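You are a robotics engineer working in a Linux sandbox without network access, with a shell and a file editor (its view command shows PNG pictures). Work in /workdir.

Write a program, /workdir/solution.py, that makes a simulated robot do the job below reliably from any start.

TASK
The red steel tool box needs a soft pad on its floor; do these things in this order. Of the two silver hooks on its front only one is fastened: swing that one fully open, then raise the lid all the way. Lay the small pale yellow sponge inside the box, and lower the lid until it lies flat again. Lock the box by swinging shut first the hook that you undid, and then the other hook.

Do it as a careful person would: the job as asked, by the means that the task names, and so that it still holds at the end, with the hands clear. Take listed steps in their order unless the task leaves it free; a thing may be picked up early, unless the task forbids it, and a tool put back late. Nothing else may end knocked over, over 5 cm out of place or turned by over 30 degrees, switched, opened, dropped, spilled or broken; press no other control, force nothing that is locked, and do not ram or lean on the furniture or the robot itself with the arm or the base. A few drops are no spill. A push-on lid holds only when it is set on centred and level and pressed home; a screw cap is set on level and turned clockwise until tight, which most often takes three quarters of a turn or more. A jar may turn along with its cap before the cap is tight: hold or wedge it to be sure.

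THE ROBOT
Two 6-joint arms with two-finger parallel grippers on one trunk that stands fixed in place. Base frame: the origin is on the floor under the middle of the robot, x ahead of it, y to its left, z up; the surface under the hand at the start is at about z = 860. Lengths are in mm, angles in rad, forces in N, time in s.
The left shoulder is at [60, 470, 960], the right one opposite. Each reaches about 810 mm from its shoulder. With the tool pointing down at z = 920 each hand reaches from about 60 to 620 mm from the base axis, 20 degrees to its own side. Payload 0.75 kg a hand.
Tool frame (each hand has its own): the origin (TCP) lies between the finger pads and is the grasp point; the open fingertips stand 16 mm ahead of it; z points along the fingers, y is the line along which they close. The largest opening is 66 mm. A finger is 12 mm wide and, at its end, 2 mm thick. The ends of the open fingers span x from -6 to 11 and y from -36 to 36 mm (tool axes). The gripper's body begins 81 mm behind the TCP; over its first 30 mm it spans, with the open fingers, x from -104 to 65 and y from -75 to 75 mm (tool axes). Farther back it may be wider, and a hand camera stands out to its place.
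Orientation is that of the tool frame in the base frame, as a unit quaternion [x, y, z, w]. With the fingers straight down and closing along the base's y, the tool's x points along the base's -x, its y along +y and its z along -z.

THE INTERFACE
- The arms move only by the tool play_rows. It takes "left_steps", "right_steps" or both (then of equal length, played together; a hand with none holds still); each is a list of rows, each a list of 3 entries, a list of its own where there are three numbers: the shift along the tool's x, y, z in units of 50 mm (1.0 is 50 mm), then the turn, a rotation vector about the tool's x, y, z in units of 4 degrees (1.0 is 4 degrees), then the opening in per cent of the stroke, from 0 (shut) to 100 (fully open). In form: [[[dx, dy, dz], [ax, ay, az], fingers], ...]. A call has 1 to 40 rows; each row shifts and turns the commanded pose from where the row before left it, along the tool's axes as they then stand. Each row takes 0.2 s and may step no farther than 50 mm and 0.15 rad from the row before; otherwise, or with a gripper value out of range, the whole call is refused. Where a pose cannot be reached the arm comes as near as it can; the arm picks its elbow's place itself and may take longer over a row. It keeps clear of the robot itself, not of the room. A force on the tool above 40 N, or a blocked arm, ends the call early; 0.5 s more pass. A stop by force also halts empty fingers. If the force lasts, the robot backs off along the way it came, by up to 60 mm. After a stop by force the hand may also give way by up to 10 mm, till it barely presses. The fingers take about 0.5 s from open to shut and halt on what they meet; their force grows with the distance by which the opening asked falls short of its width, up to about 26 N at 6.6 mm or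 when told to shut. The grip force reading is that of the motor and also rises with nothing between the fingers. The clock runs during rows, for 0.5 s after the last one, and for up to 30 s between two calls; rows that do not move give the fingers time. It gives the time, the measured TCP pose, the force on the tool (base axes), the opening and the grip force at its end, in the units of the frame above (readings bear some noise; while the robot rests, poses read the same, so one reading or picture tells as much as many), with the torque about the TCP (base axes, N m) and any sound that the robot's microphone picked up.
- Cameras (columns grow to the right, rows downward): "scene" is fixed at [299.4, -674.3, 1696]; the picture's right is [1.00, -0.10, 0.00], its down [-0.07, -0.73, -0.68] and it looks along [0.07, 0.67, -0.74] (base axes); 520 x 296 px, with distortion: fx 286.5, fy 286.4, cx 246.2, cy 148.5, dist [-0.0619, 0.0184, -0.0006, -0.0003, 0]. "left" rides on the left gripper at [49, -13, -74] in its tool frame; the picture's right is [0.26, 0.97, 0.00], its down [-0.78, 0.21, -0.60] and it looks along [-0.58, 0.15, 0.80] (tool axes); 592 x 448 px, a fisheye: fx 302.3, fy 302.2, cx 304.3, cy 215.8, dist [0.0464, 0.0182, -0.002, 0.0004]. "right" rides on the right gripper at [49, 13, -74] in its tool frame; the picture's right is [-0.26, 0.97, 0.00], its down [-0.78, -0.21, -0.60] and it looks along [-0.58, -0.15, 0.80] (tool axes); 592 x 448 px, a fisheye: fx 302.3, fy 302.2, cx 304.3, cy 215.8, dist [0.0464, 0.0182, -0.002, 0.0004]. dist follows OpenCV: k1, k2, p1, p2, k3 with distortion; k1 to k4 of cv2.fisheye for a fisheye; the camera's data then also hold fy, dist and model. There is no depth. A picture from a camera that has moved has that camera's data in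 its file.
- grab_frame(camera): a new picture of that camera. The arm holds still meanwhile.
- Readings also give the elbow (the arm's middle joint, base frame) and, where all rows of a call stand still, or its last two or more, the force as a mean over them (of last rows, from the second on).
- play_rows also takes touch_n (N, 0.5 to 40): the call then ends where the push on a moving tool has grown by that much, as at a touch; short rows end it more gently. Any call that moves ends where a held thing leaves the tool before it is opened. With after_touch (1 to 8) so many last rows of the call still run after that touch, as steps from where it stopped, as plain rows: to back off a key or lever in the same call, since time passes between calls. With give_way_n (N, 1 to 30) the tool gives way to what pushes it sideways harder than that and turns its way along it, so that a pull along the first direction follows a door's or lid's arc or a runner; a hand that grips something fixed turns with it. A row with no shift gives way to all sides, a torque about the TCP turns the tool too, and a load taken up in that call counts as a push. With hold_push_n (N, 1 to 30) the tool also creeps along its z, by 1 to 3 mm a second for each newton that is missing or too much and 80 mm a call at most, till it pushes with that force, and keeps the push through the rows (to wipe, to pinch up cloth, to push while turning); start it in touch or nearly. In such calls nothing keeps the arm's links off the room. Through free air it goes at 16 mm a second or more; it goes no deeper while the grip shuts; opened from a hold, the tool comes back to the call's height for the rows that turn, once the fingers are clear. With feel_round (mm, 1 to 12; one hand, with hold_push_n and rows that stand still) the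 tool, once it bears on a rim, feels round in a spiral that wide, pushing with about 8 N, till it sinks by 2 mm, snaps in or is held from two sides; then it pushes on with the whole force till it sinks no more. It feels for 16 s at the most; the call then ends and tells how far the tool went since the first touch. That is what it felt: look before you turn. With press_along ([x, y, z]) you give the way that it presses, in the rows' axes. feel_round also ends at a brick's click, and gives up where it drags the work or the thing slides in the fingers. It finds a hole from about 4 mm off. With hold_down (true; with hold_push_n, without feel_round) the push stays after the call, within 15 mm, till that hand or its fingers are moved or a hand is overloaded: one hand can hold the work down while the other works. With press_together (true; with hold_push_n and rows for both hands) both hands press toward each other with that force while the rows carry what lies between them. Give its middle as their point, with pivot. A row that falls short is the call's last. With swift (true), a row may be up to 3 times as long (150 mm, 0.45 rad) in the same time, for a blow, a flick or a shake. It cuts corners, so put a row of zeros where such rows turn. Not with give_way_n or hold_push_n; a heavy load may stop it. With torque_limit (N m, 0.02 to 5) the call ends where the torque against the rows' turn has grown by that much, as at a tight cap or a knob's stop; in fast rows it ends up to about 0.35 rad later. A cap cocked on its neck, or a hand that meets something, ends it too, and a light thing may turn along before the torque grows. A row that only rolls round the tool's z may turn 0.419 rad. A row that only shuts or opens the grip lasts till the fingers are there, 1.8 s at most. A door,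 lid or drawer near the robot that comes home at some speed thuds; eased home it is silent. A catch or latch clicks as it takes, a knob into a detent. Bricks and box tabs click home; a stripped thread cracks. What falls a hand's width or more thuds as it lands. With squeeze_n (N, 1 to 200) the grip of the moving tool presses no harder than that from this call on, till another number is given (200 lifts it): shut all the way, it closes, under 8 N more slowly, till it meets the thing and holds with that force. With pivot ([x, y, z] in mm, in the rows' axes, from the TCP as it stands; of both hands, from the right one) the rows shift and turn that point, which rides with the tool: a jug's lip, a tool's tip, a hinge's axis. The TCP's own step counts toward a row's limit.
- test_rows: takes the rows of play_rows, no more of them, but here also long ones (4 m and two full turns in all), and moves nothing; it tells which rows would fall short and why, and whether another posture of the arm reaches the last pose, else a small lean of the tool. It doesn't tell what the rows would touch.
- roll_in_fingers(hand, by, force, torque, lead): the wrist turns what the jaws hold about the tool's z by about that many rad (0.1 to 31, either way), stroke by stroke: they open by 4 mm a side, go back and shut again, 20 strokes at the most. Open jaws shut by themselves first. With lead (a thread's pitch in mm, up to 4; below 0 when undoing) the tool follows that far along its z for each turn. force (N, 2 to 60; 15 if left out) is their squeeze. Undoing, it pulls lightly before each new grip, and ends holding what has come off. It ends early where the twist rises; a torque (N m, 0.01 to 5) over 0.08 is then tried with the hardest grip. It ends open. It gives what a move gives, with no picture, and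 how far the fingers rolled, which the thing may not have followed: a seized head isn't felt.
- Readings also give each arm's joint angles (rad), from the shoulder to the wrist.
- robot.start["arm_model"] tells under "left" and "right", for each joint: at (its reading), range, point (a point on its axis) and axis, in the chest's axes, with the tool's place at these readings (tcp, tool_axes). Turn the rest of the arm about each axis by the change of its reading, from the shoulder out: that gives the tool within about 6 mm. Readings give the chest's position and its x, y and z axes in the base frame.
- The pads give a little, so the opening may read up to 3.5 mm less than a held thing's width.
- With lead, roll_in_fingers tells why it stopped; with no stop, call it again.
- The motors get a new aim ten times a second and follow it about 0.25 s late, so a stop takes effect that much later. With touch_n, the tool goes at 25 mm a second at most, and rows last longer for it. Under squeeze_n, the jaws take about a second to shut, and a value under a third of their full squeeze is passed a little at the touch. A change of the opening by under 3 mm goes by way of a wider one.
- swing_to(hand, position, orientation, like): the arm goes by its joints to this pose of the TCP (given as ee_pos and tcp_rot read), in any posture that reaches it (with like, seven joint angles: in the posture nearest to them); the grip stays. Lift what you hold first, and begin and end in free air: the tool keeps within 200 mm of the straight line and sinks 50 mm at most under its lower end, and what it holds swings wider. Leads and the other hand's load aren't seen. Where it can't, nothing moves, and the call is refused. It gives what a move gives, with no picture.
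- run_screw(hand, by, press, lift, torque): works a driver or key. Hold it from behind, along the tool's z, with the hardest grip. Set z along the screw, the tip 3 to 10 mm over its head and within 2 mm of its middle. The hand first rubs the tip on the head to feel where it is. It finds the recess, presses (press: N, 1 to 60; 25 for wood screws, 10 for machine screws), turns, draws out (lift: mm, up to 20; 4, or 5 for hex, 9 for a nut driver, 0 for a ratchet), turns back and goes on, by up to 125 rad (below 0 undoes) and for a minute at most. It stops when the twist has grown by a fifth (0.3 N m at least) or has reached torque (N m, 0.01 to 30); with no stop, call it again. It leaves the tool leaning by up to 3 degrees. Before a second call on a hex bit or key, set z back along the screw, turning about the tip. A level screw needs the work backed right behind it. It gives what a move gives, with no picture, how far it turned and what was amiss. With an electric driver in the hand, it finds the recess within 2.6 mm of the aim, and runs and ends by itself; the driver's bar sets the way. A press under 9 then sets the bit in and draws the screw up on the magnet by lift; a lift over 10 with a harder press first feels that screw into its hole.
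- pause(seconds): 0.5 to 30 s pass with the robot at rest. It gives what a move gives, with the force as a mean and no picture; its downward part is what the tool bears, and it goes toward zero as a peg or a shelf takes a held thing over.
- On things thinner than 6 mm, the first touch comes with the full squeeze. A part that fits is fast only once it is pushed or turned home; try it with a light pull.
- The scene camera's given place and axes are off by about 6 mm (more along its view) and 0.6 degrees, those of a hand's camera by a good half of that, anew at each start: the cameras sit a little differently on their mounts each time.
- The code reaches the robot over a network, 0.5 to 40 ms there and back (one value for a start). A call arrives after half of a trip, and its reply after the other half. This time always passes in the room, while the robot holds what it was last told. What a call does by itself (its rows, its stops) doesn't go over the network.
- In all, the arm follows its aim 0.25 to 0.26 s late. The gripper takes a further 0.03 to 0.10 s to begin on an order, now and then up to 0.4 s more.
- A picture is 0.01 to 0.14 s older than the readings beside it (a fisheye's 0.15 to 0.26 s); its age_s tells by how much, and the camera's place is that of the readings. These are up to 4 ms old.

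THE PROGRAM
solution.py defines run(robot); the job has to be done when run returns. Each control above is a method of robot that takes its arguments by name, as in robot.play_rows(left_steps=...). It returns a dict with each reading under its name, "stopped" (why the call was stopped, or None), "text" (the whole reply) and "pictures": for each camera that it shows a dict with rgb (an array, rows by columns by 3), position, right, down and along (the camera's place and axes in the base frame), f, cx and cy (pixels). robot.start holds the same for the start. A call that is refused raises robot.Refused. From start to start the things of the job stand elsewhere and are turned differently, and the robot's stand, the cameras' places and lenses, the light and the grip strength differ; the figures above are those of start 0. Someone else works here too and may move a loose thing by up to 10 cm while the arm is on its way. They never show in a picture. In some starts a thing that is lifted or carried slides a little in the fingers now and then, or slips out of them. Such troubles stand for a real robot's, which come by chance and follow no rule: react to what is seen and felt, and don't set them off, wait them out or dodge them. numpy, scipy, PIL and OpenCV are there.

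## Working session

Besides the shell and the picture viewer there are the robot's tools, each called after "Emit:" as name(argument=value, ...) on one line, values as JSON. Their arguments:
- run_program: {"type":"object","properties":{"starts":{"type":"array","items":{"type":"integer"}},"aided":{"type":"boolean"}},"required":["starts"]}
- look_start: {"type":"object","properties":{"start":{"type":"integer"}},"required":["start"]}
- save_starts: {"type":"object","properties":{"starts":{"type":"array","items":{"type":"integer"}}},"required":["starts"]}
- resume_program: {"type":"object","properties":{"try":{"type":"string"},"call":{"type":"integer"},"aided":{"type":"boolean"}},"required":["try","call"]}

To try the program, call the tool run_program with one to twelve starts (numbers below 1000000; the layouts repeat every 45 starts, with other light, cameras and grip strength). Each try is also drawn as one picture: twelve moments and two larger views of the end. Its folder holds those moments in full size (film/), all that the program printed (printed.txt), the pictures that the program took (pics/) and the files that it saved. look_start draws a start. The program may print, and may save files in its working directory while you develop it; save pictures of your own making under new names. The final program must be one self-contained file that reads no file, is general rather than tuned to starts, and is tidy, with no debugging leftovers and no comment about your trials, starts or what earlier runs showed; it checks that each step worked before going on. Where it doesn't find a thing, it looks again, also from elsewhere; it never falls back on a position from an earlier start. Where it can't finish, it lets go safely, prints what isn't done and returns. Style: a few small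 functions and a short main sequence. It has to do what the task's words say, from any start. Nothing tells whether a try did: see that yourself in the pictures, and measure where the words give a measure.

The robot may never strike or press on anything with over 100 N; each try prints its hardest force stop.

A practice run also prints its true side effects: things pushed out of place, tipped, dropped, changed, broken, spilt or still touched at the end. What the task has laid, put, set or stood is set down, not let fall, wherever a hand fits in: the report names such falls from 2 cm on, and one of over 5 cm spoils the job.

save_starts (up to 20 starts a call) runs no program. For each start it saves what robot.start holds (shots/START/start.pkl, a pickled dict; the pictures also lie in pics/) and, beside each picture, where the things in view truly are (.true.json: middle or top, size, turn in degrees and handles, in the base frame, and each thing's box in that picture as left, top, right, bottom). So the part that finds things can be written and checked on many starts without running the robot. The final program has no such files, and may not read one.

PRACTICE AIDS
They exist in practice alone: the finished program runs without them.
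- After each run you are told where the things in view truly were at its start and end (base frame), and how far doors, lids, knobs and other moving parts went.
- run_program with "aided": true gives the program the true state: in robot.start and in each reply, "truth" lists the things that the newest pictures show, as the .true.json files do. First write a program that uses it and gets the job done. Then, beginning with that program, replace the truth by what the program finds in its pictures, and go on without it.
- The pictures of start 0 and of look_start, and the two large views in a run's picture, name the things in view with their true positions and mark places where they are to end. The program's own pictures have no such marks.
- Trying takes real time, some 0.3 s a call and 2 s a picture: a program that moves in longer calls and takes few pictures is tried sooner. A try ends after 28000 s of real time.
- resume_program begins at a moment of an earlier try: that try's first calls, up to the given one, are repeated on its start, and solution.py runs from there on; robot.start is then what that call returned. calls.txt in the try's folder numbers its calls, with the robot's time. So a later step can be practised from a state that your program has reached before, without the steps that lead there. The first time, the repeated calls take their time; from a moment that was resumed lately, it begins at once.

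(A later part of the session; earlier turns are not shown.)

Emit:
run_program(starts=[148,149,150,151,152,153,154,155,156,157,158,159])

```text
start 148: the program ran to its end; ended at 435 s after 166 calls; force stops 0; side effects: none; picture: runs/045_start148/film.png
truly, at the start (base frame, mm): left tool box latch middle [321.0, 235.0, 974.0], turned to 0.0 degrees (shut 0.0, open 60.0); tool box lid middle [454.0, 151.0, 1017.0], turned to -0.0 degrees (shut 0.0, open 105.0); waxing sponge middle [350.0, -170.0, 874.0]; tool box middle [456.0, 151.0, 922.0], turned -75.0 degrees; right tool box latch middle [387.0, -19.0, 955.0], turned to 60.0 degrees (shut 0.0, open 60.0); drill direction switch middle [509.0, -429.0, 1024.0], slid to 5.0 (shut -5.0, open 5.0); cordless drill middle [514.0, -429.0, 998.0], turned 82.0 degrees; drill trigger middle [517.0, -407.0, 1015.0], slid to -0.0 (shut 0.0, open 8.0); drill chuck middle [528.0, -331.0, 1058.0], turned to 0.0 degrees (shut 0.0, open 360.0); drill battery middle [514.0, -424.0, 884.0], turned 82.0 degrees; drill battery release latch middle [522.0, -368.0, 886.0], turned to -0.0 degrees (shut 0.0, open 14.0); ball-peen hammer middle [532.0, -698.0, 873.0], turned 86.0 degrees
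truly, at the end (base frame, mm): left tool box latch middle [319.0, 233.0, 974.0], turned to 0.1 degrees (shut 0.0, open 60.0); tool box lid middle [451.0, 147.0, 1017.0], turned to -0.0 degrees (shut 0.0, open 105.0); tool box middle [453.0, 148.0, 922.0], turned -76.0 degrees; right tool box latch middle [377.0, 0.0, 974.0], turned to 0.0 degrees (shut 0.0, open 60.0); drill direction switch middle [509.0, -429.0, 1024.0], slid to 5.0 (shut -5.0, open 5.0); cordless drill middle [514.0, -429.0, 998.0], turned 82.0 degrees; drill trigger middle [517.0, -407.0, 1015.0], slid to -0.0 (shut 0.0, open 8.0)
truly, parts that move: left tool box latch turns from 0 (shut) to 60 (open) degrees: 0 at the start, 0 to 60 on the way, 0.1 at the end; tool box lid turns from 0 (shut) to 105 (open) degrees: -0 at the start, -0 to 105 on the way, -0 at the end; right tool box latch turns from 0 (shut) to 60 (open) degrees: 60 at the start, -0 to 60 on the way, 0 at the end; drill direction switch slides from -5 (shut) to 5 (open) mm: 5 at the start, 5 to 5 on the way, 5 at the end; drill trigger slides from 0 (shut) to 8 (open) mm: -0 at the start, -0 to -0 on the way, -0 at the end; drill chuck turns from 0 (shut) to 360 (open) degrees: 0 at the start, 0 to 0 on the way, 0 at the end; drill battery release latch turns from 0 (shut) to 14 (open) degrees: -0 at the start, -0 to -0 on the way, -0 at the end
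Done.

start 149: the program ran to its end; ended at 514 s after 186 calls; force stops 0; side effects: none; picture: runs/045_start149/film.png
truly, at the start (base frame, mm): left tool box latch middle [342.0, 178.0, 974.0], turned to 0.0 degrees (shut 0.0, open 60.0); tool box lid middle [467.0, 82.0, 1017.0], turned to -0.0 degrees (shut 0.0, open 105.0); waxing sponge middle [350.0, -170.0, 874.0]; tool box middle [469.0, 82.0, 922.0], turned -81.0 degrees; right tool box latch middle [385.0, -81.0, 955.0], turned to 60.0 degrees (shut 0.0, open 60.0); drill direction switch middle [509.0, -429.0, 1024.0], slid to 5.0 (shut -5.0, open 5.0); cordless drill middle [514.0, -429.0, 998.0], turned 82.0 degrees; drill trigger middle [517.0, -407.0, 1015.0], slid to -0.0 (shut 0.0, open 8.0); drill chuck middle [528.0, -331.0, 1058.0], turned to 0.0 degrees (shut 0.0, open 360.0); drill battery middle [514.0, -424.0, 884.0], turned 82.0 degrees; wooden vee block middle [515.0, 530.0, 876.0], turned -86.0 degrees; drill battery release latch middle [522.0, -368.0, 886.0], turned to -0.0 degrees (shut 0.0, open 14.0); ball-peen hammer middle [532.0, -698.0, 873.0], turned 86.0 degrees; steel bench block middle [530.0, 670.0, 870.0], turned -97.0 degrees
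truly, at the end (base frame, mm): left tool box latch middle [339.0, 192.0, 974.0], turned to 0.1 degrees (shut 0.0, open 60.0); tool box lid middle [465.0, 98.0, 1017.0], turned to -0.0 degrees (shut 0.0, open 105.0); tool box middle [467.0, 99.0, 922.0], turned -80.0 degrees; right tool box latch middle [382.0, -44.0, 974.0], turned to 0.0 degrees (shut 0.0, open 60.0); drill chuck middle [528.0, -331.0, 1058.0], turned to 0.0 degrees (shut 0.0, open 360.0); drill direction switch middle [509.0, -429.0, 1024.0], slid to 5.0 (shut -5.0, open 5.0); drill trigger middle [517.0, -407.0, 1015.0], slid to -0.0 (shut 0.0, open 8.0); cordless drill middle [514.0, -429.0, 998.0], turned 82.0 degrees
truly, parts that move: left tool box latch turns from 0 (shut) to 60 (open) degrees: 0 at the start, 0 to 60 on the way, 0.1 at the end; tool box lid turns from 0 (shut) to 105 (open) degrees: -0 at the start, -0 to 105 on the way, -0 at the end; right tool box latch turns from 0 (shut) to 60 (open) degrees: 60 at the start, -0 to 60 on the way, 0 at the end; drill direction switch slides from -5 (shut) to 5 (open) mm: 5 at the start, 5 to 5 on the way, 5 at the end; drill trigger slides from 0 (shut) to 8 (open) mm: -0 at the start, -0 to -0 on the way, -0 at the end; drill chuck turns from 0 (shut) to 360 (open) degrees: 0 at the start, 0 to 0 on the way, 0 at the end; drill battery release latch turns from 0 (shut) to 14 (open) degrees: -0 at the start, -0 to -0 on the way, -0 at the end
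Done.

start 150: the program ran to its end; ended at 540 s after 227 calls; force stops 0; side effects: none; picture: runs/045_start150/film.png
truly, at the start (base frame, mm): left tool box latch middle [582.0, -37.0, 974.0], turned to 0.0 degrees (shut 0.0, open 60.0); tool box lid middle [480.0, 83.0, 1017.0], turned to -0.0 degrees (shut 0.0, open 105.0); waxing sponge middle [350.0, -170.0, 874.0]; tool box middle [478.0, 83.0, 922.0], turned 87.0 degrees; right tool box latch middle [595.0, 225.0, 955.0], turned to 60.0 degrees (shut 0.0, open 60.0); drill direction switch middle [509.0, -429.0, 1024.0], slid to 5.0 (shut -5.0, open 5.0); cordless drill middle [514.0, -429.0, 998.0], turned 82.0 degrees; drill trigger middle [517.0, -407.0, 1015.0], slid to -0.0 (shut 0.0, open 8.0); drill chuck middle [528.0, -331.0, 1058.0], turned to 0.0 degrees (shut 0.0, open 360.0); drill battery middle [514.0, -424.0, 884.0], turned 82.0 degrees; drill battery release latch middle [522.0, -368.0, 886.0], turned to -0.0 degrees (shut 0.0, open 14.0); ball-peen hammer middle [532.0, -698.0, 873.0], turned 86.0 degrees
truly, at the end (base frame, mm): left tool box latch middle [579.0, -20.0, 974.0], turned to 0.1 degrees (shut 0.0, open 60.0); tool box lid middle [477.0, 100.0, 1017.0], turned to -0.0 degrees (shut 0.0, open 105.0); tool box middle [475.0, 100.0, 922.0], turned 87.0 degrees; right tool box latch middle [591.0, 219.0, 974.0], turned to 0.0 degrees (shut 0.0, open 60.0); drill chuck middle [528.0, -331.0, 1058.0], turned to 0.0 degrees (shut 0.0, open 360.0); drill direction switch middle [509.0, -429.0, 1024.0], slid to 5.0 (shut -5.0, open 5.0); drill trigger middle [517.0, -407.0, 1015.0], slid to -0.0 (shut 0.0, open 8.0); cordless drill middle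 [514.0, -429.0, 998.0], turned 82.0 degrees
truly, parts that move: left tool box latch turns from 0 (shut) to 60 (open) degrees: 0 at the start, 0 to 60 on the way, 0.1 at the end; tool box lid turns from 0 (shut) to 105 (open) degrees: -0 at the start, -0 to 105 on the way, -0 at the end; right tool box latch turns from 0 (shut) to 60 (open) degrees: 60 at the start, -0 to 60 on the way, 0 at the end; drill direction switch slides from -5 (shut) to 5 (open) mm: 5 at the start, 5 to 5 on the way, 5 at the end; drill trigger slides from 0 (shut) to 8 (open) mm: -0 at the start, -0 to -0 on the way, -0 at the end; drill chuck turns from 0 (shut) to 360 (open) degrees: 0 at the start, 0 to 0 on the way, 0 at the end; drill battery release latch turns from 0 (shut) to 14 (open) degrees: -0 at the start, -0 to -0 on the way, -0 at the end; broom head bristles turns from 0 (shut) to 28 (open) degrees: 0.1 at the start, 0.1 to 0.1 on the way, 0.1 at the end
Done.

start 151: the program ran to its end; ended at 546 s after 216 calls; force stops 0; side effects: none; picture: runs/045_start151/film.png
truly, at the start (base frame, mm): left tool box latch middle [603.0, -197.0, 974.0], turned to 0.0 degrees (shut 0.0, open 60.0); tool box lid middle [485.0, -92.0, 1017.0], turned to -0.0 degrees (shut 0.0, open 105.0); waxing sponge middle [350.0, -370.0, 874.0]; tool box middle [483.0, -92.0, 922.0], turned 95.0 degrees; right tool box latch middle [578.0, 65.0, 955.0], turned to 60.0 degrees (shut 0.0, open 60.0); drill chuck middle [528.0, -531.0, 1058.0], turned to 0.0 degrees (shut 0.0, open 360.0); drill trigger middle [517.0, -607.0, 1015.0], slid to -0.0 (shut 0.0, open 8.0); drill direction switch middle [509.0, -629.0, 1024.0], slid to 5.0 (shut -5.0, open 5.0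); cordless drill middle [514.0, -629.0, 998.0], turned 82.0 degrees; drill battery release latch middle [522.0, -568.0, 886.0], turned to -0.0 degrees (shut 0.0, open 14.0); steel bench block middle [530.0, 470.0, 870.0], turned -97.0 degrees; drill battery middle [514.0, -624.0, 884.0], turned 82.0 degrees; wooden vee block middle [515.0, 330.0, 876.0], turned -86.0 degrees; centre punch middle [595.0, -485.0, 865.0], turned -102.0 degrees
truly, at the end (base frame, mm): left tool box latch middle [597.0, -192.0, 974.0], turned to 0.1 degrees (shut 0.0, open 60.0); tool box lid middle [481.0, -86.0, 1017.0], turned to -0.0 degrees (shut 0.0, open 105.0); tool box middle [479.0, -86.0, 922.0], turned 94.0 degrees; right tool box latch middle [578.0, 47.0, 974.0], turned to 0.0 degrees (shut 0.0, open 60.0); drill chuck middle [528.0, -531.0, 1058.0], turned to 0.0 degrees (shut 0.0, open 360.0)
truly, parts that move: left tool box latch turns from 0 (shut) to 60 (open) degrees: 0 at the start, 0 to 60 on the way, 0.1 at the end; tool box lid turns from 0 (shut) to 105 (open) degrees: -0 at the start, -0 to 105 on the way, -0 at the end; right tool box latch turns from 0 (shut) to 60 (open) degrees: 60 at the start, -0 to 60 on the way, 0 at the end; drill chuck turns from 0 (shut) to 360 (open) degrees: 0 at the start, 0 to 0 on the way, 0 at the end; drill trigger slides from 0 (shut) to 8 (open) mm: -0 at the start, -0 to -0 on the way, -0 at the end; drill direction switch slides from -5 (shut) to 5 (open) mm: 5 at the start, 5 to 5 on the way, 5 at the end; drill battery release latch turns from 0 (shut) to 14 (open) degrees: -0 at the start, -0 to -0 on the way, -0 at the end; broom head bristles turns from 0 (shut) to 28 (open) degrees: 0.1 at the start, 0.1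 to 0.1 on the way, 0.1 at the end
Done.

start 152: the program ran to its end; ended at 625 s after 253 calls; force stops 0; side effects: none; picture: runs/045_start152/film.png
truly, at the start (base frame, mm): left tool box latch middle [639.0, -157.0, 974.0], turned to 0.0 degrees (shut 0.0, open 60.0); tool box lid middle [516.0, -58.0, 1017.0], turned to -0.0 degrees (shut 0.0, open 105.0); waxing sponge middle [400.0, -320.0, 874.0]; tool box middle [514.0, -58.0, 922.0], turned 98.0 degrees; right tool box latch middle [602.0, 104.0, 955.0], turned to 60.0 degrees (shut 0.0, open 60.0); drill chuck middle [578.0, -481.0, 1058.0], turned to 0.0 degrees (shut 0.0, open 360.0); drill direction switch middle [559.0, -579.0, 1024.0], slid to 5.0 (shut -5.0, open 5.0); drill trigger middle [567.0, -557.0, 1015.0], slid to -0.0 (shut 0.0, open 8.0); cordless drill middle [564.0, -579.0, 998.0], turned 82.0 degrees; drill battery release latch middle [572.0, -518.0, 886.0], turned to -0.0 degrees (shut 0.0, open 14.0); drill battery middle [564.0, -574.0, 884.0], turned 82.0 degrees; wooden vee block middle [565.0, 380.0, 876.0], turned -86.0 degrees; steel bench block middle [580.0, 520.0, 870.0], turned -97.0 degrees
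truly, at the end (base frame, mm): left tool box latch middle [629.0, -152.0, 974.0], turned to 0.1 degrees (shut 0.0, open 60.0); tool box lid middle [508.0, -52.0, 1017.0], turned to -0.0 degrees (shut 0.0, open 105.0); tool box middle [506.0, -52.0, 922.0], turned 97.0 degrees; right tool box latch middle [599.0, 86.0, 974.0], turned to 0.1 degrees (shut 0.0, open 60.0)
truly, parts that move: left tool box latch turns from 0 (shut) to 60 (open) degrees: 0 at the start, 0 to 60 on the way, 0.1 at the end; tool box lid turns from 0 (shut) to 105 (open) degrees: -0 at the start, -0 to 105 on the way, -0 at the end; right tool box latch turns from 0 (shut) to 60 (open) degrees: 60 at the start, -0 to 60 on the way, 0.1 at the end; drill chuck turns from 0 (shut) to 360 (open) degrees: 0 at the start, 0 to 0 on the way, 0 at the end; drill direction switch slides from -5 (shut) to 5 (open) mm: 5 at the start, 5 to 5 on the way, 5 at the end; drill trigger slides from 0 (shut) to 8 (open) mm: -0 at the start, -0 to -0 on the way, -0 at the end; drill battery release latch turns from 0 (shut) to 14 (open) degrees: -0 at the start, -0 to -0 on the way, -0 at the end; broom head bristles turns from 0 (shut) to 28 (open) degrees: 0.1 at the start, 0.1 to 0.1 on the way, 0.1 at the end
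Done.

start 153: the program ran to its end; ended at 434 s after 164 calls; force stops 0; side effects: none; picture: runs/045_start153/film.png
truly, at the start (base frame, mm): left tool box latch middle [341.0, 165.0, 974.0], turned to 0.0 degrees (shut 0.0, open 60.0); tool box lid middle [458.0, 59.0, 1017.0], turned to -0.0 degrees (shut 0.0, open 105.0); waxing sponge middle [350.0, -270.0, 874.0]; tool box middle [460.0, 59.0, 922.0], turned -85.0 degrees; right tool box latch middle [363.0, -97.0, 955.0], turned to 60.0 degrees (shut 0.0, open 60.0); drill chuck middle [528.0, -431.0, 1058.0], turned to 0.0 degrees (shut 0.0, open 360.0); drill direction switch middle [509.0, -529.0, 1024.0], slid to 5.0 (shut -5.0, open 5.0); drill trigger middle [517.0, -507.0, 1015.0], slid to -0.0 (shut 0.0, open 8.0); cordless drill middle [514.0, -529.0, 998.0], turned 82.0 degrees; drill battery release latch middle [522.0, -468.0, 886.0], turned to -0.0 degrees (shut 0.0, open 14.0); drill battery middle [514.0, -524.0, 884.0], turned 82.0 degrees; wooden vee block middle [515.0, 430.0, 876.0], turned -86.0 degrees; steel bench block middle [530.0, 570.0, 870.0], turned -97.0 degrees; centre punch middle [595.0, -385.0, 865.0], turned -102.0 degrees; ball-peen hammer middle [532.0, -798.0, 873.0], turned 86.0 degrees
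truly, at the end (base frame, mm): left tool box latch middle [339.0, 159.0, 974.0], turned to 0.1 degrees (shut 0.0, open 60.0); tool box lid middle [454.0, 52.0, 1017.0], turned to -0.0 degrees (shut 0.0, open 105.0); tool box middle [456.0, 52.0, 922.0], turned -86.0 degrees; right tool box latch middle [356.0, -80.0, 974.0], turned to 0.0 degrees (shut 0.0, open 60.0); drill chuck middle [528.0, -431.0, 1058.0], turned to 0.0 degrees (shut 0.0, open 360.0); drill direction switch middle [509.0, -529.0, 1024.0], slid to 5.0 (shut -5.0, open 5.0); drill trigger middle [517.0, -507.0, 1015.0], slid to -0.0 (shut 0.0, open 8.0)
truly, parts that move: left tool box latch turns from 0 (shut) to 60 (open) degrees: 0 at the start, 0 to 60 on the way, 0.1 at the end; tool box lid turns from 0 (shut) to 105 (open) degrees: -0 at the start, -0 to 105 on the way, -0 at the end; right tool box latch turns from 0 (shut) to 60 (open) degrees: 60 at the start, -0 to 60 on the way, 0 at the end; drill chuck turns from 0 (shut) to 360 (open) degrees: 0 at the start, 0 to 0 on the way, 0 at the end; drill direction switch slides from -5 (shut) to 5 (open) mm: 5 at the start, 5 to 5 on the way, 5 at the end; drill trigger slides from 0 (shut) to 8 (open) mm: -0 at the start, -0 to -0 on the way, -0 at the end; drill battery release latch turns from 0 (shut) to 14 (open) degrees: -0 at the start, -0 to -0 on the way, -0 at the end
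Done.

start 154: the program ran to its end; ended at 543 s after 225 calls; force stops 0; side effects: none; picture: runs/045_start154/film.png
truly, at the start (base frame, mm): left tool box latch middle [380.0, 10.0, 974.0], turned to 0.0 degrees (shut 0.0, open 60.0); tool box lid middle [488.0, -104.0, 1017.0], turned to -0.0 degrees (shut 0.0, open 105.0); waxing sponge middle [350.0, -270.0, 874.0]; tool box middle [490.0, -104.0, 922.0], turned -90.0 degrees; right tool box latch middle [381.0, -253.0, 955.0], turned to 60.0 degrees (shut 0.0, open 60.0); wooden vee block middle [515.0, 430.0, 876.0], turned -86.0 degrees; drill chuck middle [527.0, -431.0, 1058.0], turned to 0.0 degrees (shut 0.0, open 360.0); steel bench block middle [530.0, 570.0, 870.0], turned -97.0 degrees; drill direction switch middle [509.0, -529.0, 1024.0], slid to 5.0 (shut -5.0, open 5.0)
truly, at the end (base frame, mm): left tool box latch middle [371.0, 13.0, 974.0], turned to 0.1 degrees (shut 0.0, open 60.0); tool box lid middle [481.0, -99.0, 1017.0], turned to -0.0 degrees (shut 0.0, open 105.0); tool box middle [483.0, -99.0, 922.0], turned -89.0 degrees; right tool box latch middle [377.0, -227.0, 974.0], turned to 0.0 degrees (shut 0.0, open 60.0); drill chuck middle [527.0, -431.0, 1058.0], turned to 0.0 degrees (shut 0.0, open 360.0); drill direction switch middle [509.0, -529.0, 1024.0], slid to 5.0 (shut -5.0, open 5.0); drill trigger middle [517.0, -507.0, 1015.0], slid to -0.0 (shut 0.0, open 8.0); cordless drill middle [514.0, -530.0, 998.0], turned 82.0 degrees
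truly, parts that move: left tool box latch turns from 0 (shut) to 60 (open) degrees: 0 at the start, 0 to 60 on the way, 0.1 at the end; tool box lid turns from 0 (shut) to 105 (open) degrees: -0 at the start, -0 to 105 on the way, -0 at the end; right tool box latch turns from 0 (shut) to 60 (open) degrees: 60 at the start, -0 to 60 on the way, 0 at the end; drill chuck turns from 0 (shut) to 360 (open) degrees: 0 at the start, 0 to 0 on the way, 0 at the end; drill direction switch slides from -5 (shut) to 5 (open) mm: 5 at the start, 5 to 5 on the way, 5 at the end; drill trigger slides from 0 (shut) to 8 (open) mm: -0 at the start, -0 to -0 on the way, -0 at the end; drill battery release latch turns from 0 (shut) to 14 (open) degrees: -0 at the start, -0 to -0 on the way, -0 at the end
Done.

start 155: the program ran to its end; ended at 412 s after 160 calls; force stops 0; side effects: none; picture: runs/045_start155/film.png
truly, at the start (base frame, mm): left tool box latch middle [383.0, 30.0, 974.0], turned to 0.0 degrees (shut 0.0, open 60.0); tool box lid middle [479.0, -95.0, 1017.0], turned to -0.0 degrees (shut 0.0, open 105.0); waxing sponge middle [350.0, -370.0, 874.0]; tool box middle [481.0, -95.0, 922.0], turned -96.0 degrees; right tool box latch middle [357.0, -231.0, 955.0], turned to 60.0 degrees (shut 0.0, open 60.0); steel bench block middle [530.0, 470.0, 870.0], turned -97.0 degrees; wooden vee block middle [515.0, 330.0, 876.0], turned -86.0 degrees; drill chuck middle [528.0, -531.0, 1058.0], turned to 0.0 degrees (shut 0.0, open 360.0)
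truly, at the end (base frame, mm): left tool box latch middle [385.0, 41.0, 974.0], turned to 0.1 degrees (shut 0.0, open 60.0); tool box lid middle [477.0, -86.0, 1017.0], turned to -0.0 degrees (shut 0.0, open 105.0); tool box middle [479.0, -87.0, 922.0], turned -97.0 degrees; right tool box latch middle [356.0, -197.0, 974.0], turned to 0.0 degrees (shut 0.0, open 60.0)
truly, parts that move: left tool box latch turns from 0 (shut) to 60 (open) degrees: 0 at the start, 0 to 60 on the way, 0.1 at the end; tool box lid turns from 0 (shut) to 105 (open) degrees: -0 at the start, -0 to 105 on the way, -0 at the end; right tool box latch turns from 0 (shut) to 60 (open) degrees: 60 at the start, -0 to 60 on the way, 0 at the end; drill chuck turns from 0 (shut) to 360 (open) degrees: 0 at the start, 0 to 0 on the way, 0 at the end; drill trigger slides from 0 (shut) to 8 (open) mm: -0 at the start, -0 to -0 on the way, -0 at the end; drill direction switch slides from -5 (shut) to 5 (open) mm: 5 at the start, 5 to 5 on the way, 5 at the end; drill battery release latch turns from 0 (shut) to 14 (open) degrees: -0 at the start, -0 to -0 on the way, -0 at the end
Done.

start 156: the program ran to its end; ended at 467 s after 192 calls; force stops 0; side effects: none; picture: runs/045_start156/film.png
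truly, at the start (base frame, mm): left tool box latch middle [317.0, 183.0, 974.0], turned to 0.0 degrees (shut 0.0, open 60.0); tool box lid middle [448.0, 96.0, 1017.0], turned to -0.0 degrees (shut 0.0, open 105.0); waxing sponge middle [350.0, -170.0, 874.0]; tool box middle [450.0, 96.0, 922.0], turned -77.0 degrees; right tool box latch middle [378.0, -73.0, 955.0], turned to 60.0 degrees (shut 0.0, open 60.0); drill direction switch middle [509.0, -429.0, 1024.0], slid to 5.0 (shut -5.0, open 5.0); cordless drill middle [514.0, -429.0, 998.0], turned 82.0 degrees; drill trigger middle [517.0, -407.0, 1015.0], slid to -0.0 (shut 0.0, open 8.0); drill chuck middle [528.0, -331.0, 1058.0], turned to 0.0 degrees (shut 0.0, open 360.0); drill battery middle [514.0, -424.0, 884.0], turned 82.0 degrees; ball-peen hammer middle [532.0, -698.0, 873.0], turned 86.0 degrees
truly, at the end (base frame, mm): left tool box latch middle [321.0, 183.0, 974.0], turned to 0.1 degrees (shut 0.0, open 60.0); tool box lid middle [453.0, 99.0, 1017.0], turned to -0.0 degrees (shut 0.0, open 105.0); tool box middle [456.0, 99.0, 922.0], turned -75.0 degrees; right tool box latch middle [381.0, -49.0, 974.0], turned to 0.0 degrees (shut 0.0, open 60.0); drill chuck middle [528.0, -331.0, 1058.0], turned to 0.0 degrees (shut 0.0, open 360.0); drill direction switch middle [509.0, -429.0, 1024.0], slid to 5.0 (shut -5.0, open 5.0); drill trigger middle [517.0, -407.0, 1015.0], slid to -0.0 (shut 0.0, open 8.0); cordless drill middle [514.0, -429.0, 998.0], turned 82.0 degrees
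truly, parts that move: left tool box latch turns from 0 (shut) to 60 (open) degrees: 0 at the start, 0 to 60 on the way, 0.1 at the end; tool box lid turns from 0 (shut) to 105 (open) degrees: -0 at the start, -0 to 105 on the way, -0 at the end; right tool box latch turns from 0 (shut) to 60 (open) degrees: 60 at the start, -0 to 60 on the way, 0 at the end; drill direction switch slides from -5 (shut) to 5 (open) mm: 5 at the start, 5 to 5 on the way, 5 at the end; drill trigger slides from 0 (shut) to 8 (open) mm: -0 at the start, -0 to -0 on the way, -0 at the end; drill chuck turns from 0 (shut) to 360 (open) degrees: 0 at the start, 0 to 0 on the way, 0 at the end
Done.

start 157: the program ran to its end; ended at 553 s after 223 calls; force stops 0; side effects: none; picture: runs/045_start157/film.png
truly, at the start (base frame, mm): left tool box latch middle [626.0, -110.0, 974.0], turned to 0.0 degrees (shut 0.0, open 60.0); tool box lid middle [532.0, 16.0, 1017.0], turned to -0.0 degrees (shut 0.0, open 105.0); waxing sponge middle [400.0, -320.0, 874.0]; tool box middle [530.0, 16.0, 922.0], turned 84.0 degrees; right tool box latch middle [655.0, 151.0, 955.0], turned to 60.0 degrees (shut 0.0, open 60.0); drill chuck middle [578.0, -481.0, 1058.0], turned to 0.0 degrees (shut 0.0, open 360.0); drill direction switch middle [559.0, -579.0, 1024.0], slid to 5.0 (shut -5.0, open 5.0); drill trigger middle [567.0, -557.0, 1015.0], slid to -0.0 (shut 0.0, open 8.0); cordless drill middle [564.0, -579.0, 998.0], turned 82.0 degrees; drill battery release latch middle [572.0, -518.0, 886.0], turned to -0.0 degrees (shut 0.0, open 14.0); drill battery middle [564.0, -574.0, 884.0], turned 82.0 degrees; wooden vee block middle [565.0, 380.0, 876.0], turned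 -86.0 degrees; steel bench block middle [580.0, 520.0, 870.0], turned -97.0 degrees
truly, at the end (base frame, mm): left tool box latch middle [624.0, -119.0, 974.0], turned to 0.1 degrees (shut 0.0, open 60.0); tool box lid middle [528.0, 6.0, 1017.0], turned to -0.0 degrees (shut 0.0, open 105.0); tool box middle [526.0, 6.0, 922.0], turned 85.0 degrees; right tool box latch middle [647.0, 120.0, 974.0], turned to 0.0 degrees (shut 0.0, open 60.0)
truly, parts that move: left tool box latch turns from 0 (shut) to 60 (open) degrees: 0 at the start, 0 to 60 on the way, 0.1 at the end; tool box lid turns from 0 (shut) to 105 (open) degrees: -0 at the start, -0 to 105 on the way, -0 at the end; right tool box latch turns from 0 (shut) to 60 (open) degrees: 60 at the start, -0 to 60 on the way, 0 at the end; drill chuck turns from 0 (shut) to 360 (open) degrees: 0 at the start, 0 to 0 on the way, 0 at the end; drill direction switch slides from -5 (shut) to 5 (open) mm: 5 at the start, 5 to 5 on the way, 5 at the end; drill trigger slides from 0 (shut) to 8 (open) mm: -0 at the start, -0 to -0 on the way, -0 at the end; drill battery release latch turns from 0 (shut) to 14 (open) degrees: -0 at the start, -0 to -0 on the way, -0 at the end; broom head bristles turns from 0 (shut) to 28 (open) degrees: 0.1 at the start, 0.1 to 0.1 on the way, 0.1 at the end
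Done.

start 158: the program ran to its end; ended at 522 s after 213 calls; force stops 0; side effects: none; picture: runs/045_start158/film.png
truly, at the start (base frame, mm): left tool box latch middle [604.0, 24.0, 974.0], turned to 0.0 degrees (shut 0.0, open 60.0); tool box lid middle [479.0, 120.0, 1017.0], turned to -0.0 degrees (shut 0.0, open 105.0); waxing sponge middle [350.0, -170.0, 874.0]; tool box middle [477.0, 120.0, 922.0], turned 99.0 degrees; right tool box latch middle [561.0, 283.0, 955.0], turned to 60.0 degrees (shut 0.0, open 60.0); drill direction switch middle [509.0, -429.0, 1024.0], slid to 5.0 (shut -5.0, open 5.0); cordless drill middle [514.0, -429.0, 998.0], turned 82.0 degrees; drill trigger middle [517.0, -407.0, 1015.0], slid to -0.0 (shut 0.0, open 8.0); drill chuck middle [528.0, -331.0, 1058.0], turned to 0.0 degrees (shut 0.0, open 360.0); drill battery middle [514.0, -424.0, 884.0], turned 82.0 degrees; drill battery release latch middle [522.0, -368.0, 886.0], turned to -0.0 degrees (shut 0.0, open 14.0); ball-peen hammer middle [532.0, -698.0, 873.0], turned 86.0 degrees
truly, at the end (base frame, mm): left tool box latch middle [601.0, 20.0, 974.0], turned to 0.1 degrees (shut 0.0, open 60.0); tool box lid middle [475.0, 114.0, 1017.0], turned to -0.0 degrees (shut 0.0, open 105.0); tool box middle [473.0, 113.0, 922.0], turned 100.0 degrees; right tool box latch middle [559.0, 256.0, 974.0], turned to 0.0 degrees (shut 0.0, open 60.0); drill chuck middle [528.0, -331.0, 1058.0], turned to 0.0 degrees (shut 0.0, open 360.0); drill direction switch middle [509.0, -429.0, 1024.0], slid to 5.0 (shut -5.0, open 5.0); drill trigger middle [517.0, -407.0, 1015.0], slid to -0.0 (shut 0.0, open 8.0); cordless drill middle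 [514.0, -429.0, 998.0], turned 82.0 degrees
truly, parts that move: left tool box latch turns from 0 (shut) to 60 (open) degrees: 0 at the start, 0 to 60 on the way, 0.1 at the end; tool box lid turns from 0 (shut) to 105 (open) degrees: -0 at the start, -0 to 105 on the way, -0 at the end; right tool box latch turns from 0 (shut) to 60 (open) degrees: 60 at the start, -0 to 60 on the way, 0 at the end; drill direction switch slides from -5 (shut) to 5 (open) mm: 5 at the start, 5 to 5 on the way, 5 at the end; drill trigger slides from 0 (shut) to 8 (open) mm: -0 at the start, -0 to -0 on the way, -0 at the end; drill chuck turns from 0 (shut) to 360 (open) degrees: 0 at the start, 0 to 0 on the way, 0 at the end; drill battery release latch turns from 0 (shut) to 14 (open) degrees: -0 at the start, -0 to -0 on the way, -0 at the end; broom head bristles turns from 0 (shut) to 28 (open) degrees: 0.1 at the start, 0.1 to 0.1 on the way, 0.1 at the end
Done.

start 159: the program ran to its end; ended at 544 s after 216 calls; force stops 0; side effects: none; picture: runs/045_start159/film.png
truly, at the start (base frame, mm): left tool box latch middle [653.0, -164.0, 974.0], turned to 0.0 degrees (shut 0.0, open 60.0); tool box lid middle [540.0, -54.0, 1017.0], turned to -0.0 degrees (shut 0.0, open 105.0); waxing sponge middle [400.0, -320.0, 874.0]; tool box middle [538.0, -54.0, 922.0], turned 93.0 degrees; right tool box latch middle [641.0, 98.0, 955.0], turned to 60.0 degrees (shut 0.0, open 60.0); drill chuck middle [578.0, -481.0, 1058.0], turned to 0.0 degrees (shut 0.0, open 360.0); drill direction switch middle [559.0, -579.0, 1024.0], slid to 5.0 (shut -5.0, open 5.0); drill trigger middle [567.0, -557.0, 1015.0], slid to -0.0 (shut 0.0, open 8.0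); cordless drill middle [564.0, -579.0, 998.0], turned 82.0 degrees; drill battery release latch middle [572.0, -518.0, 886.0], turned to -0.0 degrees (shut 0.0, open 14.0); drill battery middle [564.0, -574.0, 884.0], turned 82.0 degrees; wooden vee block middle [565.0, 380.0, 876.0], turned -86.0 degrees; steel bench block middle [580.0, 520.0, 870.0], turned -97.0 degrees
truly, at the end (base frame, mm): left tool box latch middle [645.0, -161.0, 974.0], turned to 0.1 degrees (shut 0.0, open 60.0); tool box lid middle [536.0, -47.0, 1017.0], turned to -0.0 degrees (shut 0.0, open 105.0); tool box middle [534.0, -47.0, 922.0], turned 91.0 degrees; right tool box latch middle [641.0, 79.0, 974.0], turned to 0.1 degrees (shut 0.0, open 60.0)
truly, parts that move: left tool box latch turns from 0 (shut) to 60 (open) degrees: 0 at the start, 0 to 60 on the way, 0.1 at the end; tool box lid turns from 0 (shut) to 105 (open) degrees: -0 at the start, -0 to 105 on the way, -0 at the end; right tool box latch turns from 0 (shut) to 60 (open) degrees: 60 at the start, -0 to 60 on the way, 0.1 at the end; drill chuck turns from 0 (shut) to 360 (open) degrees: 0 at the start, 0 to 0 on the way, 0 at the end; drill direction switch slides from -5 (shut) to 5 (open) mm: 5 at the start, 5 to 5 on the way, 5 at the end; drill trigger slides from 0 (shut) to 8 (open) mm: -0 at the start, -0 to -0 on the way, -0 at the end; drill battery release latch turns from 0 (shut) to 14 (open) degrees: -0 at the start, -0 to -0 on the way, -0 at the end; broom head bristles turns from 0 (shut) to 28 (open) degrees: 0.1 at the start, 0.1 to 0.1 on the way, 0.1 at the end
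Done.
```

```bash
cd /workdir && python3 dev/spongesheet.py 045; cat dev/spongesheet.py
```

```text
import sys, glob, cv2, numpy as np, os
run=sys.argv[1]; tiles=[]
for d in sorted(glob.glob(f'/workdir/runs/{run}_start*')):
    best=[]
    for p in sorted(glob.glob(d+'/pics/*_left.png')+glob.glob(d+'/pics/*_right.png')):
        im=cv2.imread(p).astype(np.float32); b,g,r=cv2.split(im)
        y=((g-b-0.5*abs(r-g))/(g+20)>0.07)&(g>60); red=(r-g-abs(g-b))/(r+20)>0.2
        y=cv2.morphologyEx(y.astype(np.uint8),cv2.MORPH_OPEN,np.ones((9,9),np.uint8))
        n,lab,st,_=cv2.connectedComponentsWithStats(y); sc=0
        for i in range(1,n):
            if st[i,4]>500:
                m=(lab==i).astype(np.uint8); ring=(cv2.dilate(m,np.ones((31,31),np.uint8))>0)&(cv2.dilate(m,np.ones((15,15),np.uint8))==0)
                sc=max(sc,red[ring].mean())
        best.append((sc,p))
    s,p=max(best); t=cv2.resize(cv2.imread(p),(370,280),interpolation=cv2.INTER_AREA)
    cv2.putText(t,os.path.basename(d)[4:]+' '+os.path.basename(p)[:-4],(4,16),0,0.55,(255,255,255),2); tiles.append(t)
while len(tiles)%4: tiles.append(np.zeros_like(tiles[0]))
cv2.imwrite('/tmp/sp.png',np.vstack([np.hstack(tiles[i:i+4]) for i in range(0,len(tiles),4)]))
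```

View /tmp/sp.png

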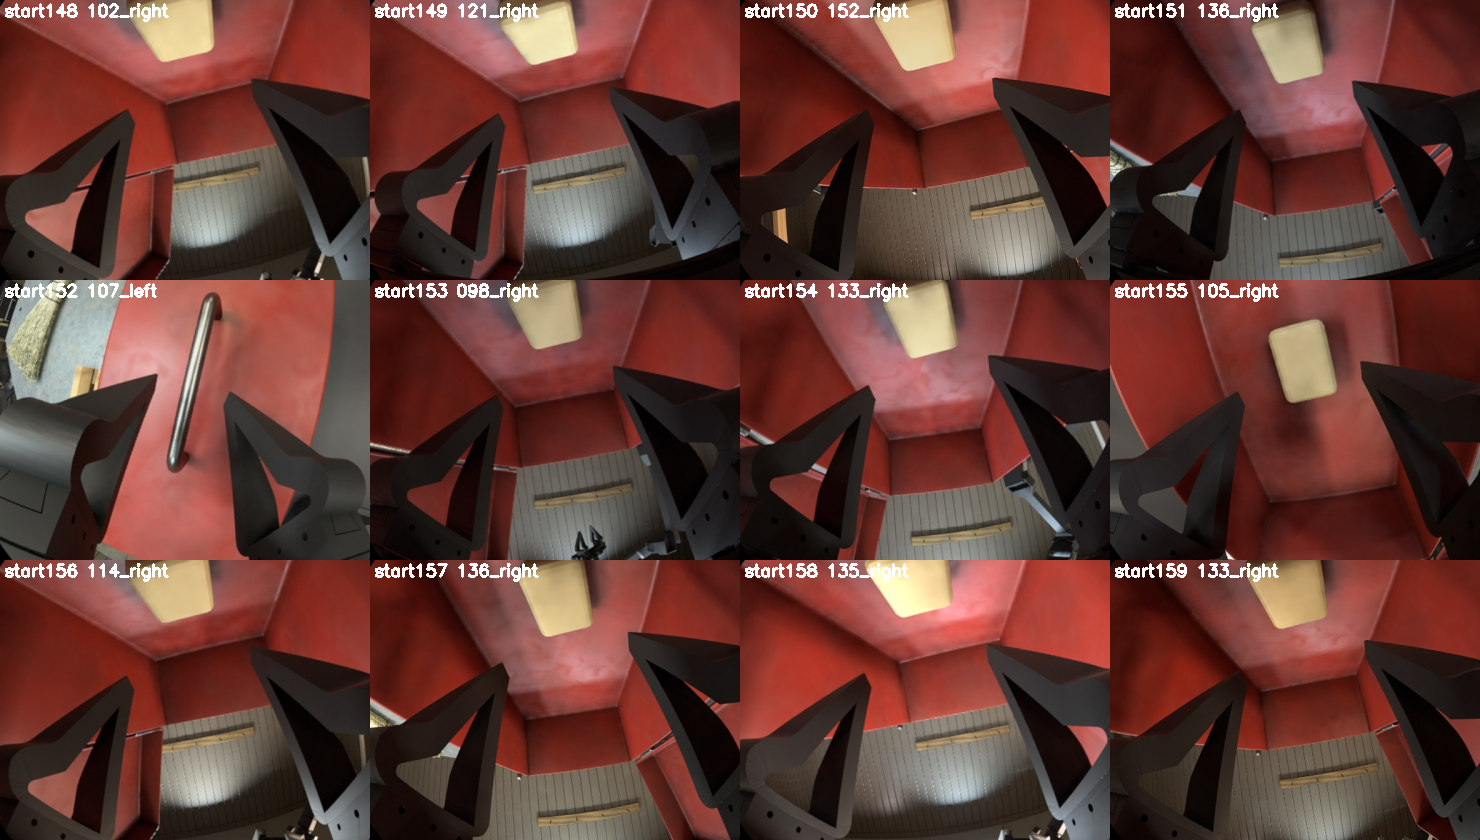

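```bash
cd /workdir && ls runs/045_start152/pics/*right.png | xargs -n1 basename | tr '\n' ' '; sed -i 's/sc=max(sc,red\[ring\].mean())/sc=max(sc,red[ring].mean()+min(st[i,4],4000)\/20000)/' dev/spongesheet.py; python3 - <<'E'
import glob,cv2,numpy as np,os
fs=sorted(glob.glob('/workdir/runs/045_start152/pics/*right.png'))
fs=[f for f in fs if 125<int(os.path.basename(f)[:3])<185][-4:]
t=[]
for f in fs:
    im=cv2.resize(cv2.imread(f),(370,280),interpolation=cv2.INTER_AREA); cv2.putText(im,os.path.basename(f),(4,16),0,.55,(255,255,255),2); t.append(im)
cv2.imwrite('/tmp/a.png',np.hstack(t))
E
```

```text
000_right.png 008_right.png 012_right.png 018_right.png 032_right.png 038_right.png 055_right.png 104_right.png 122_right.png 125_right.png 135_right.png 138_right.png 142_right.png 150_right.png 156_right.png 159_right.png 161_right.png 163_right.png 174_right.png 256_right.png 259_right.png 270_right.png 273_right.png 275_right.png 
```

View /tmp/a.png

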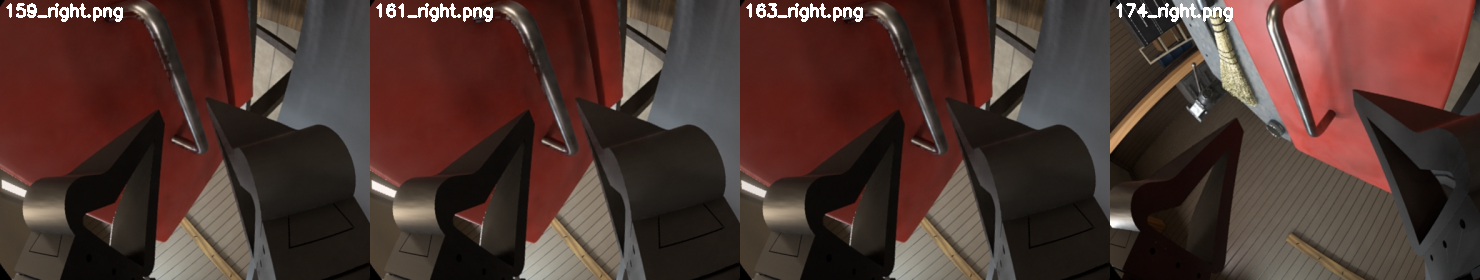

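```bash
cd /workdir && python3 - <<'E'
import glob,cv2,numpy as np,os
t=[]
for n in (138,142,150):
    f=f'/workdir/runs/045_start152/pics/{n}_right.png'
    im=cv2.resize(cv2.imread(f),(370,280),interpolation=cv2.INTER_AREA); cv2.putText(im,os.path.basename(f),(4,16),0,.55,(255,255,255),2); t.append(im)
cv2.imwrite('/tmp/a.png',np.hstack(t))
E
```

```text
(no output)
```

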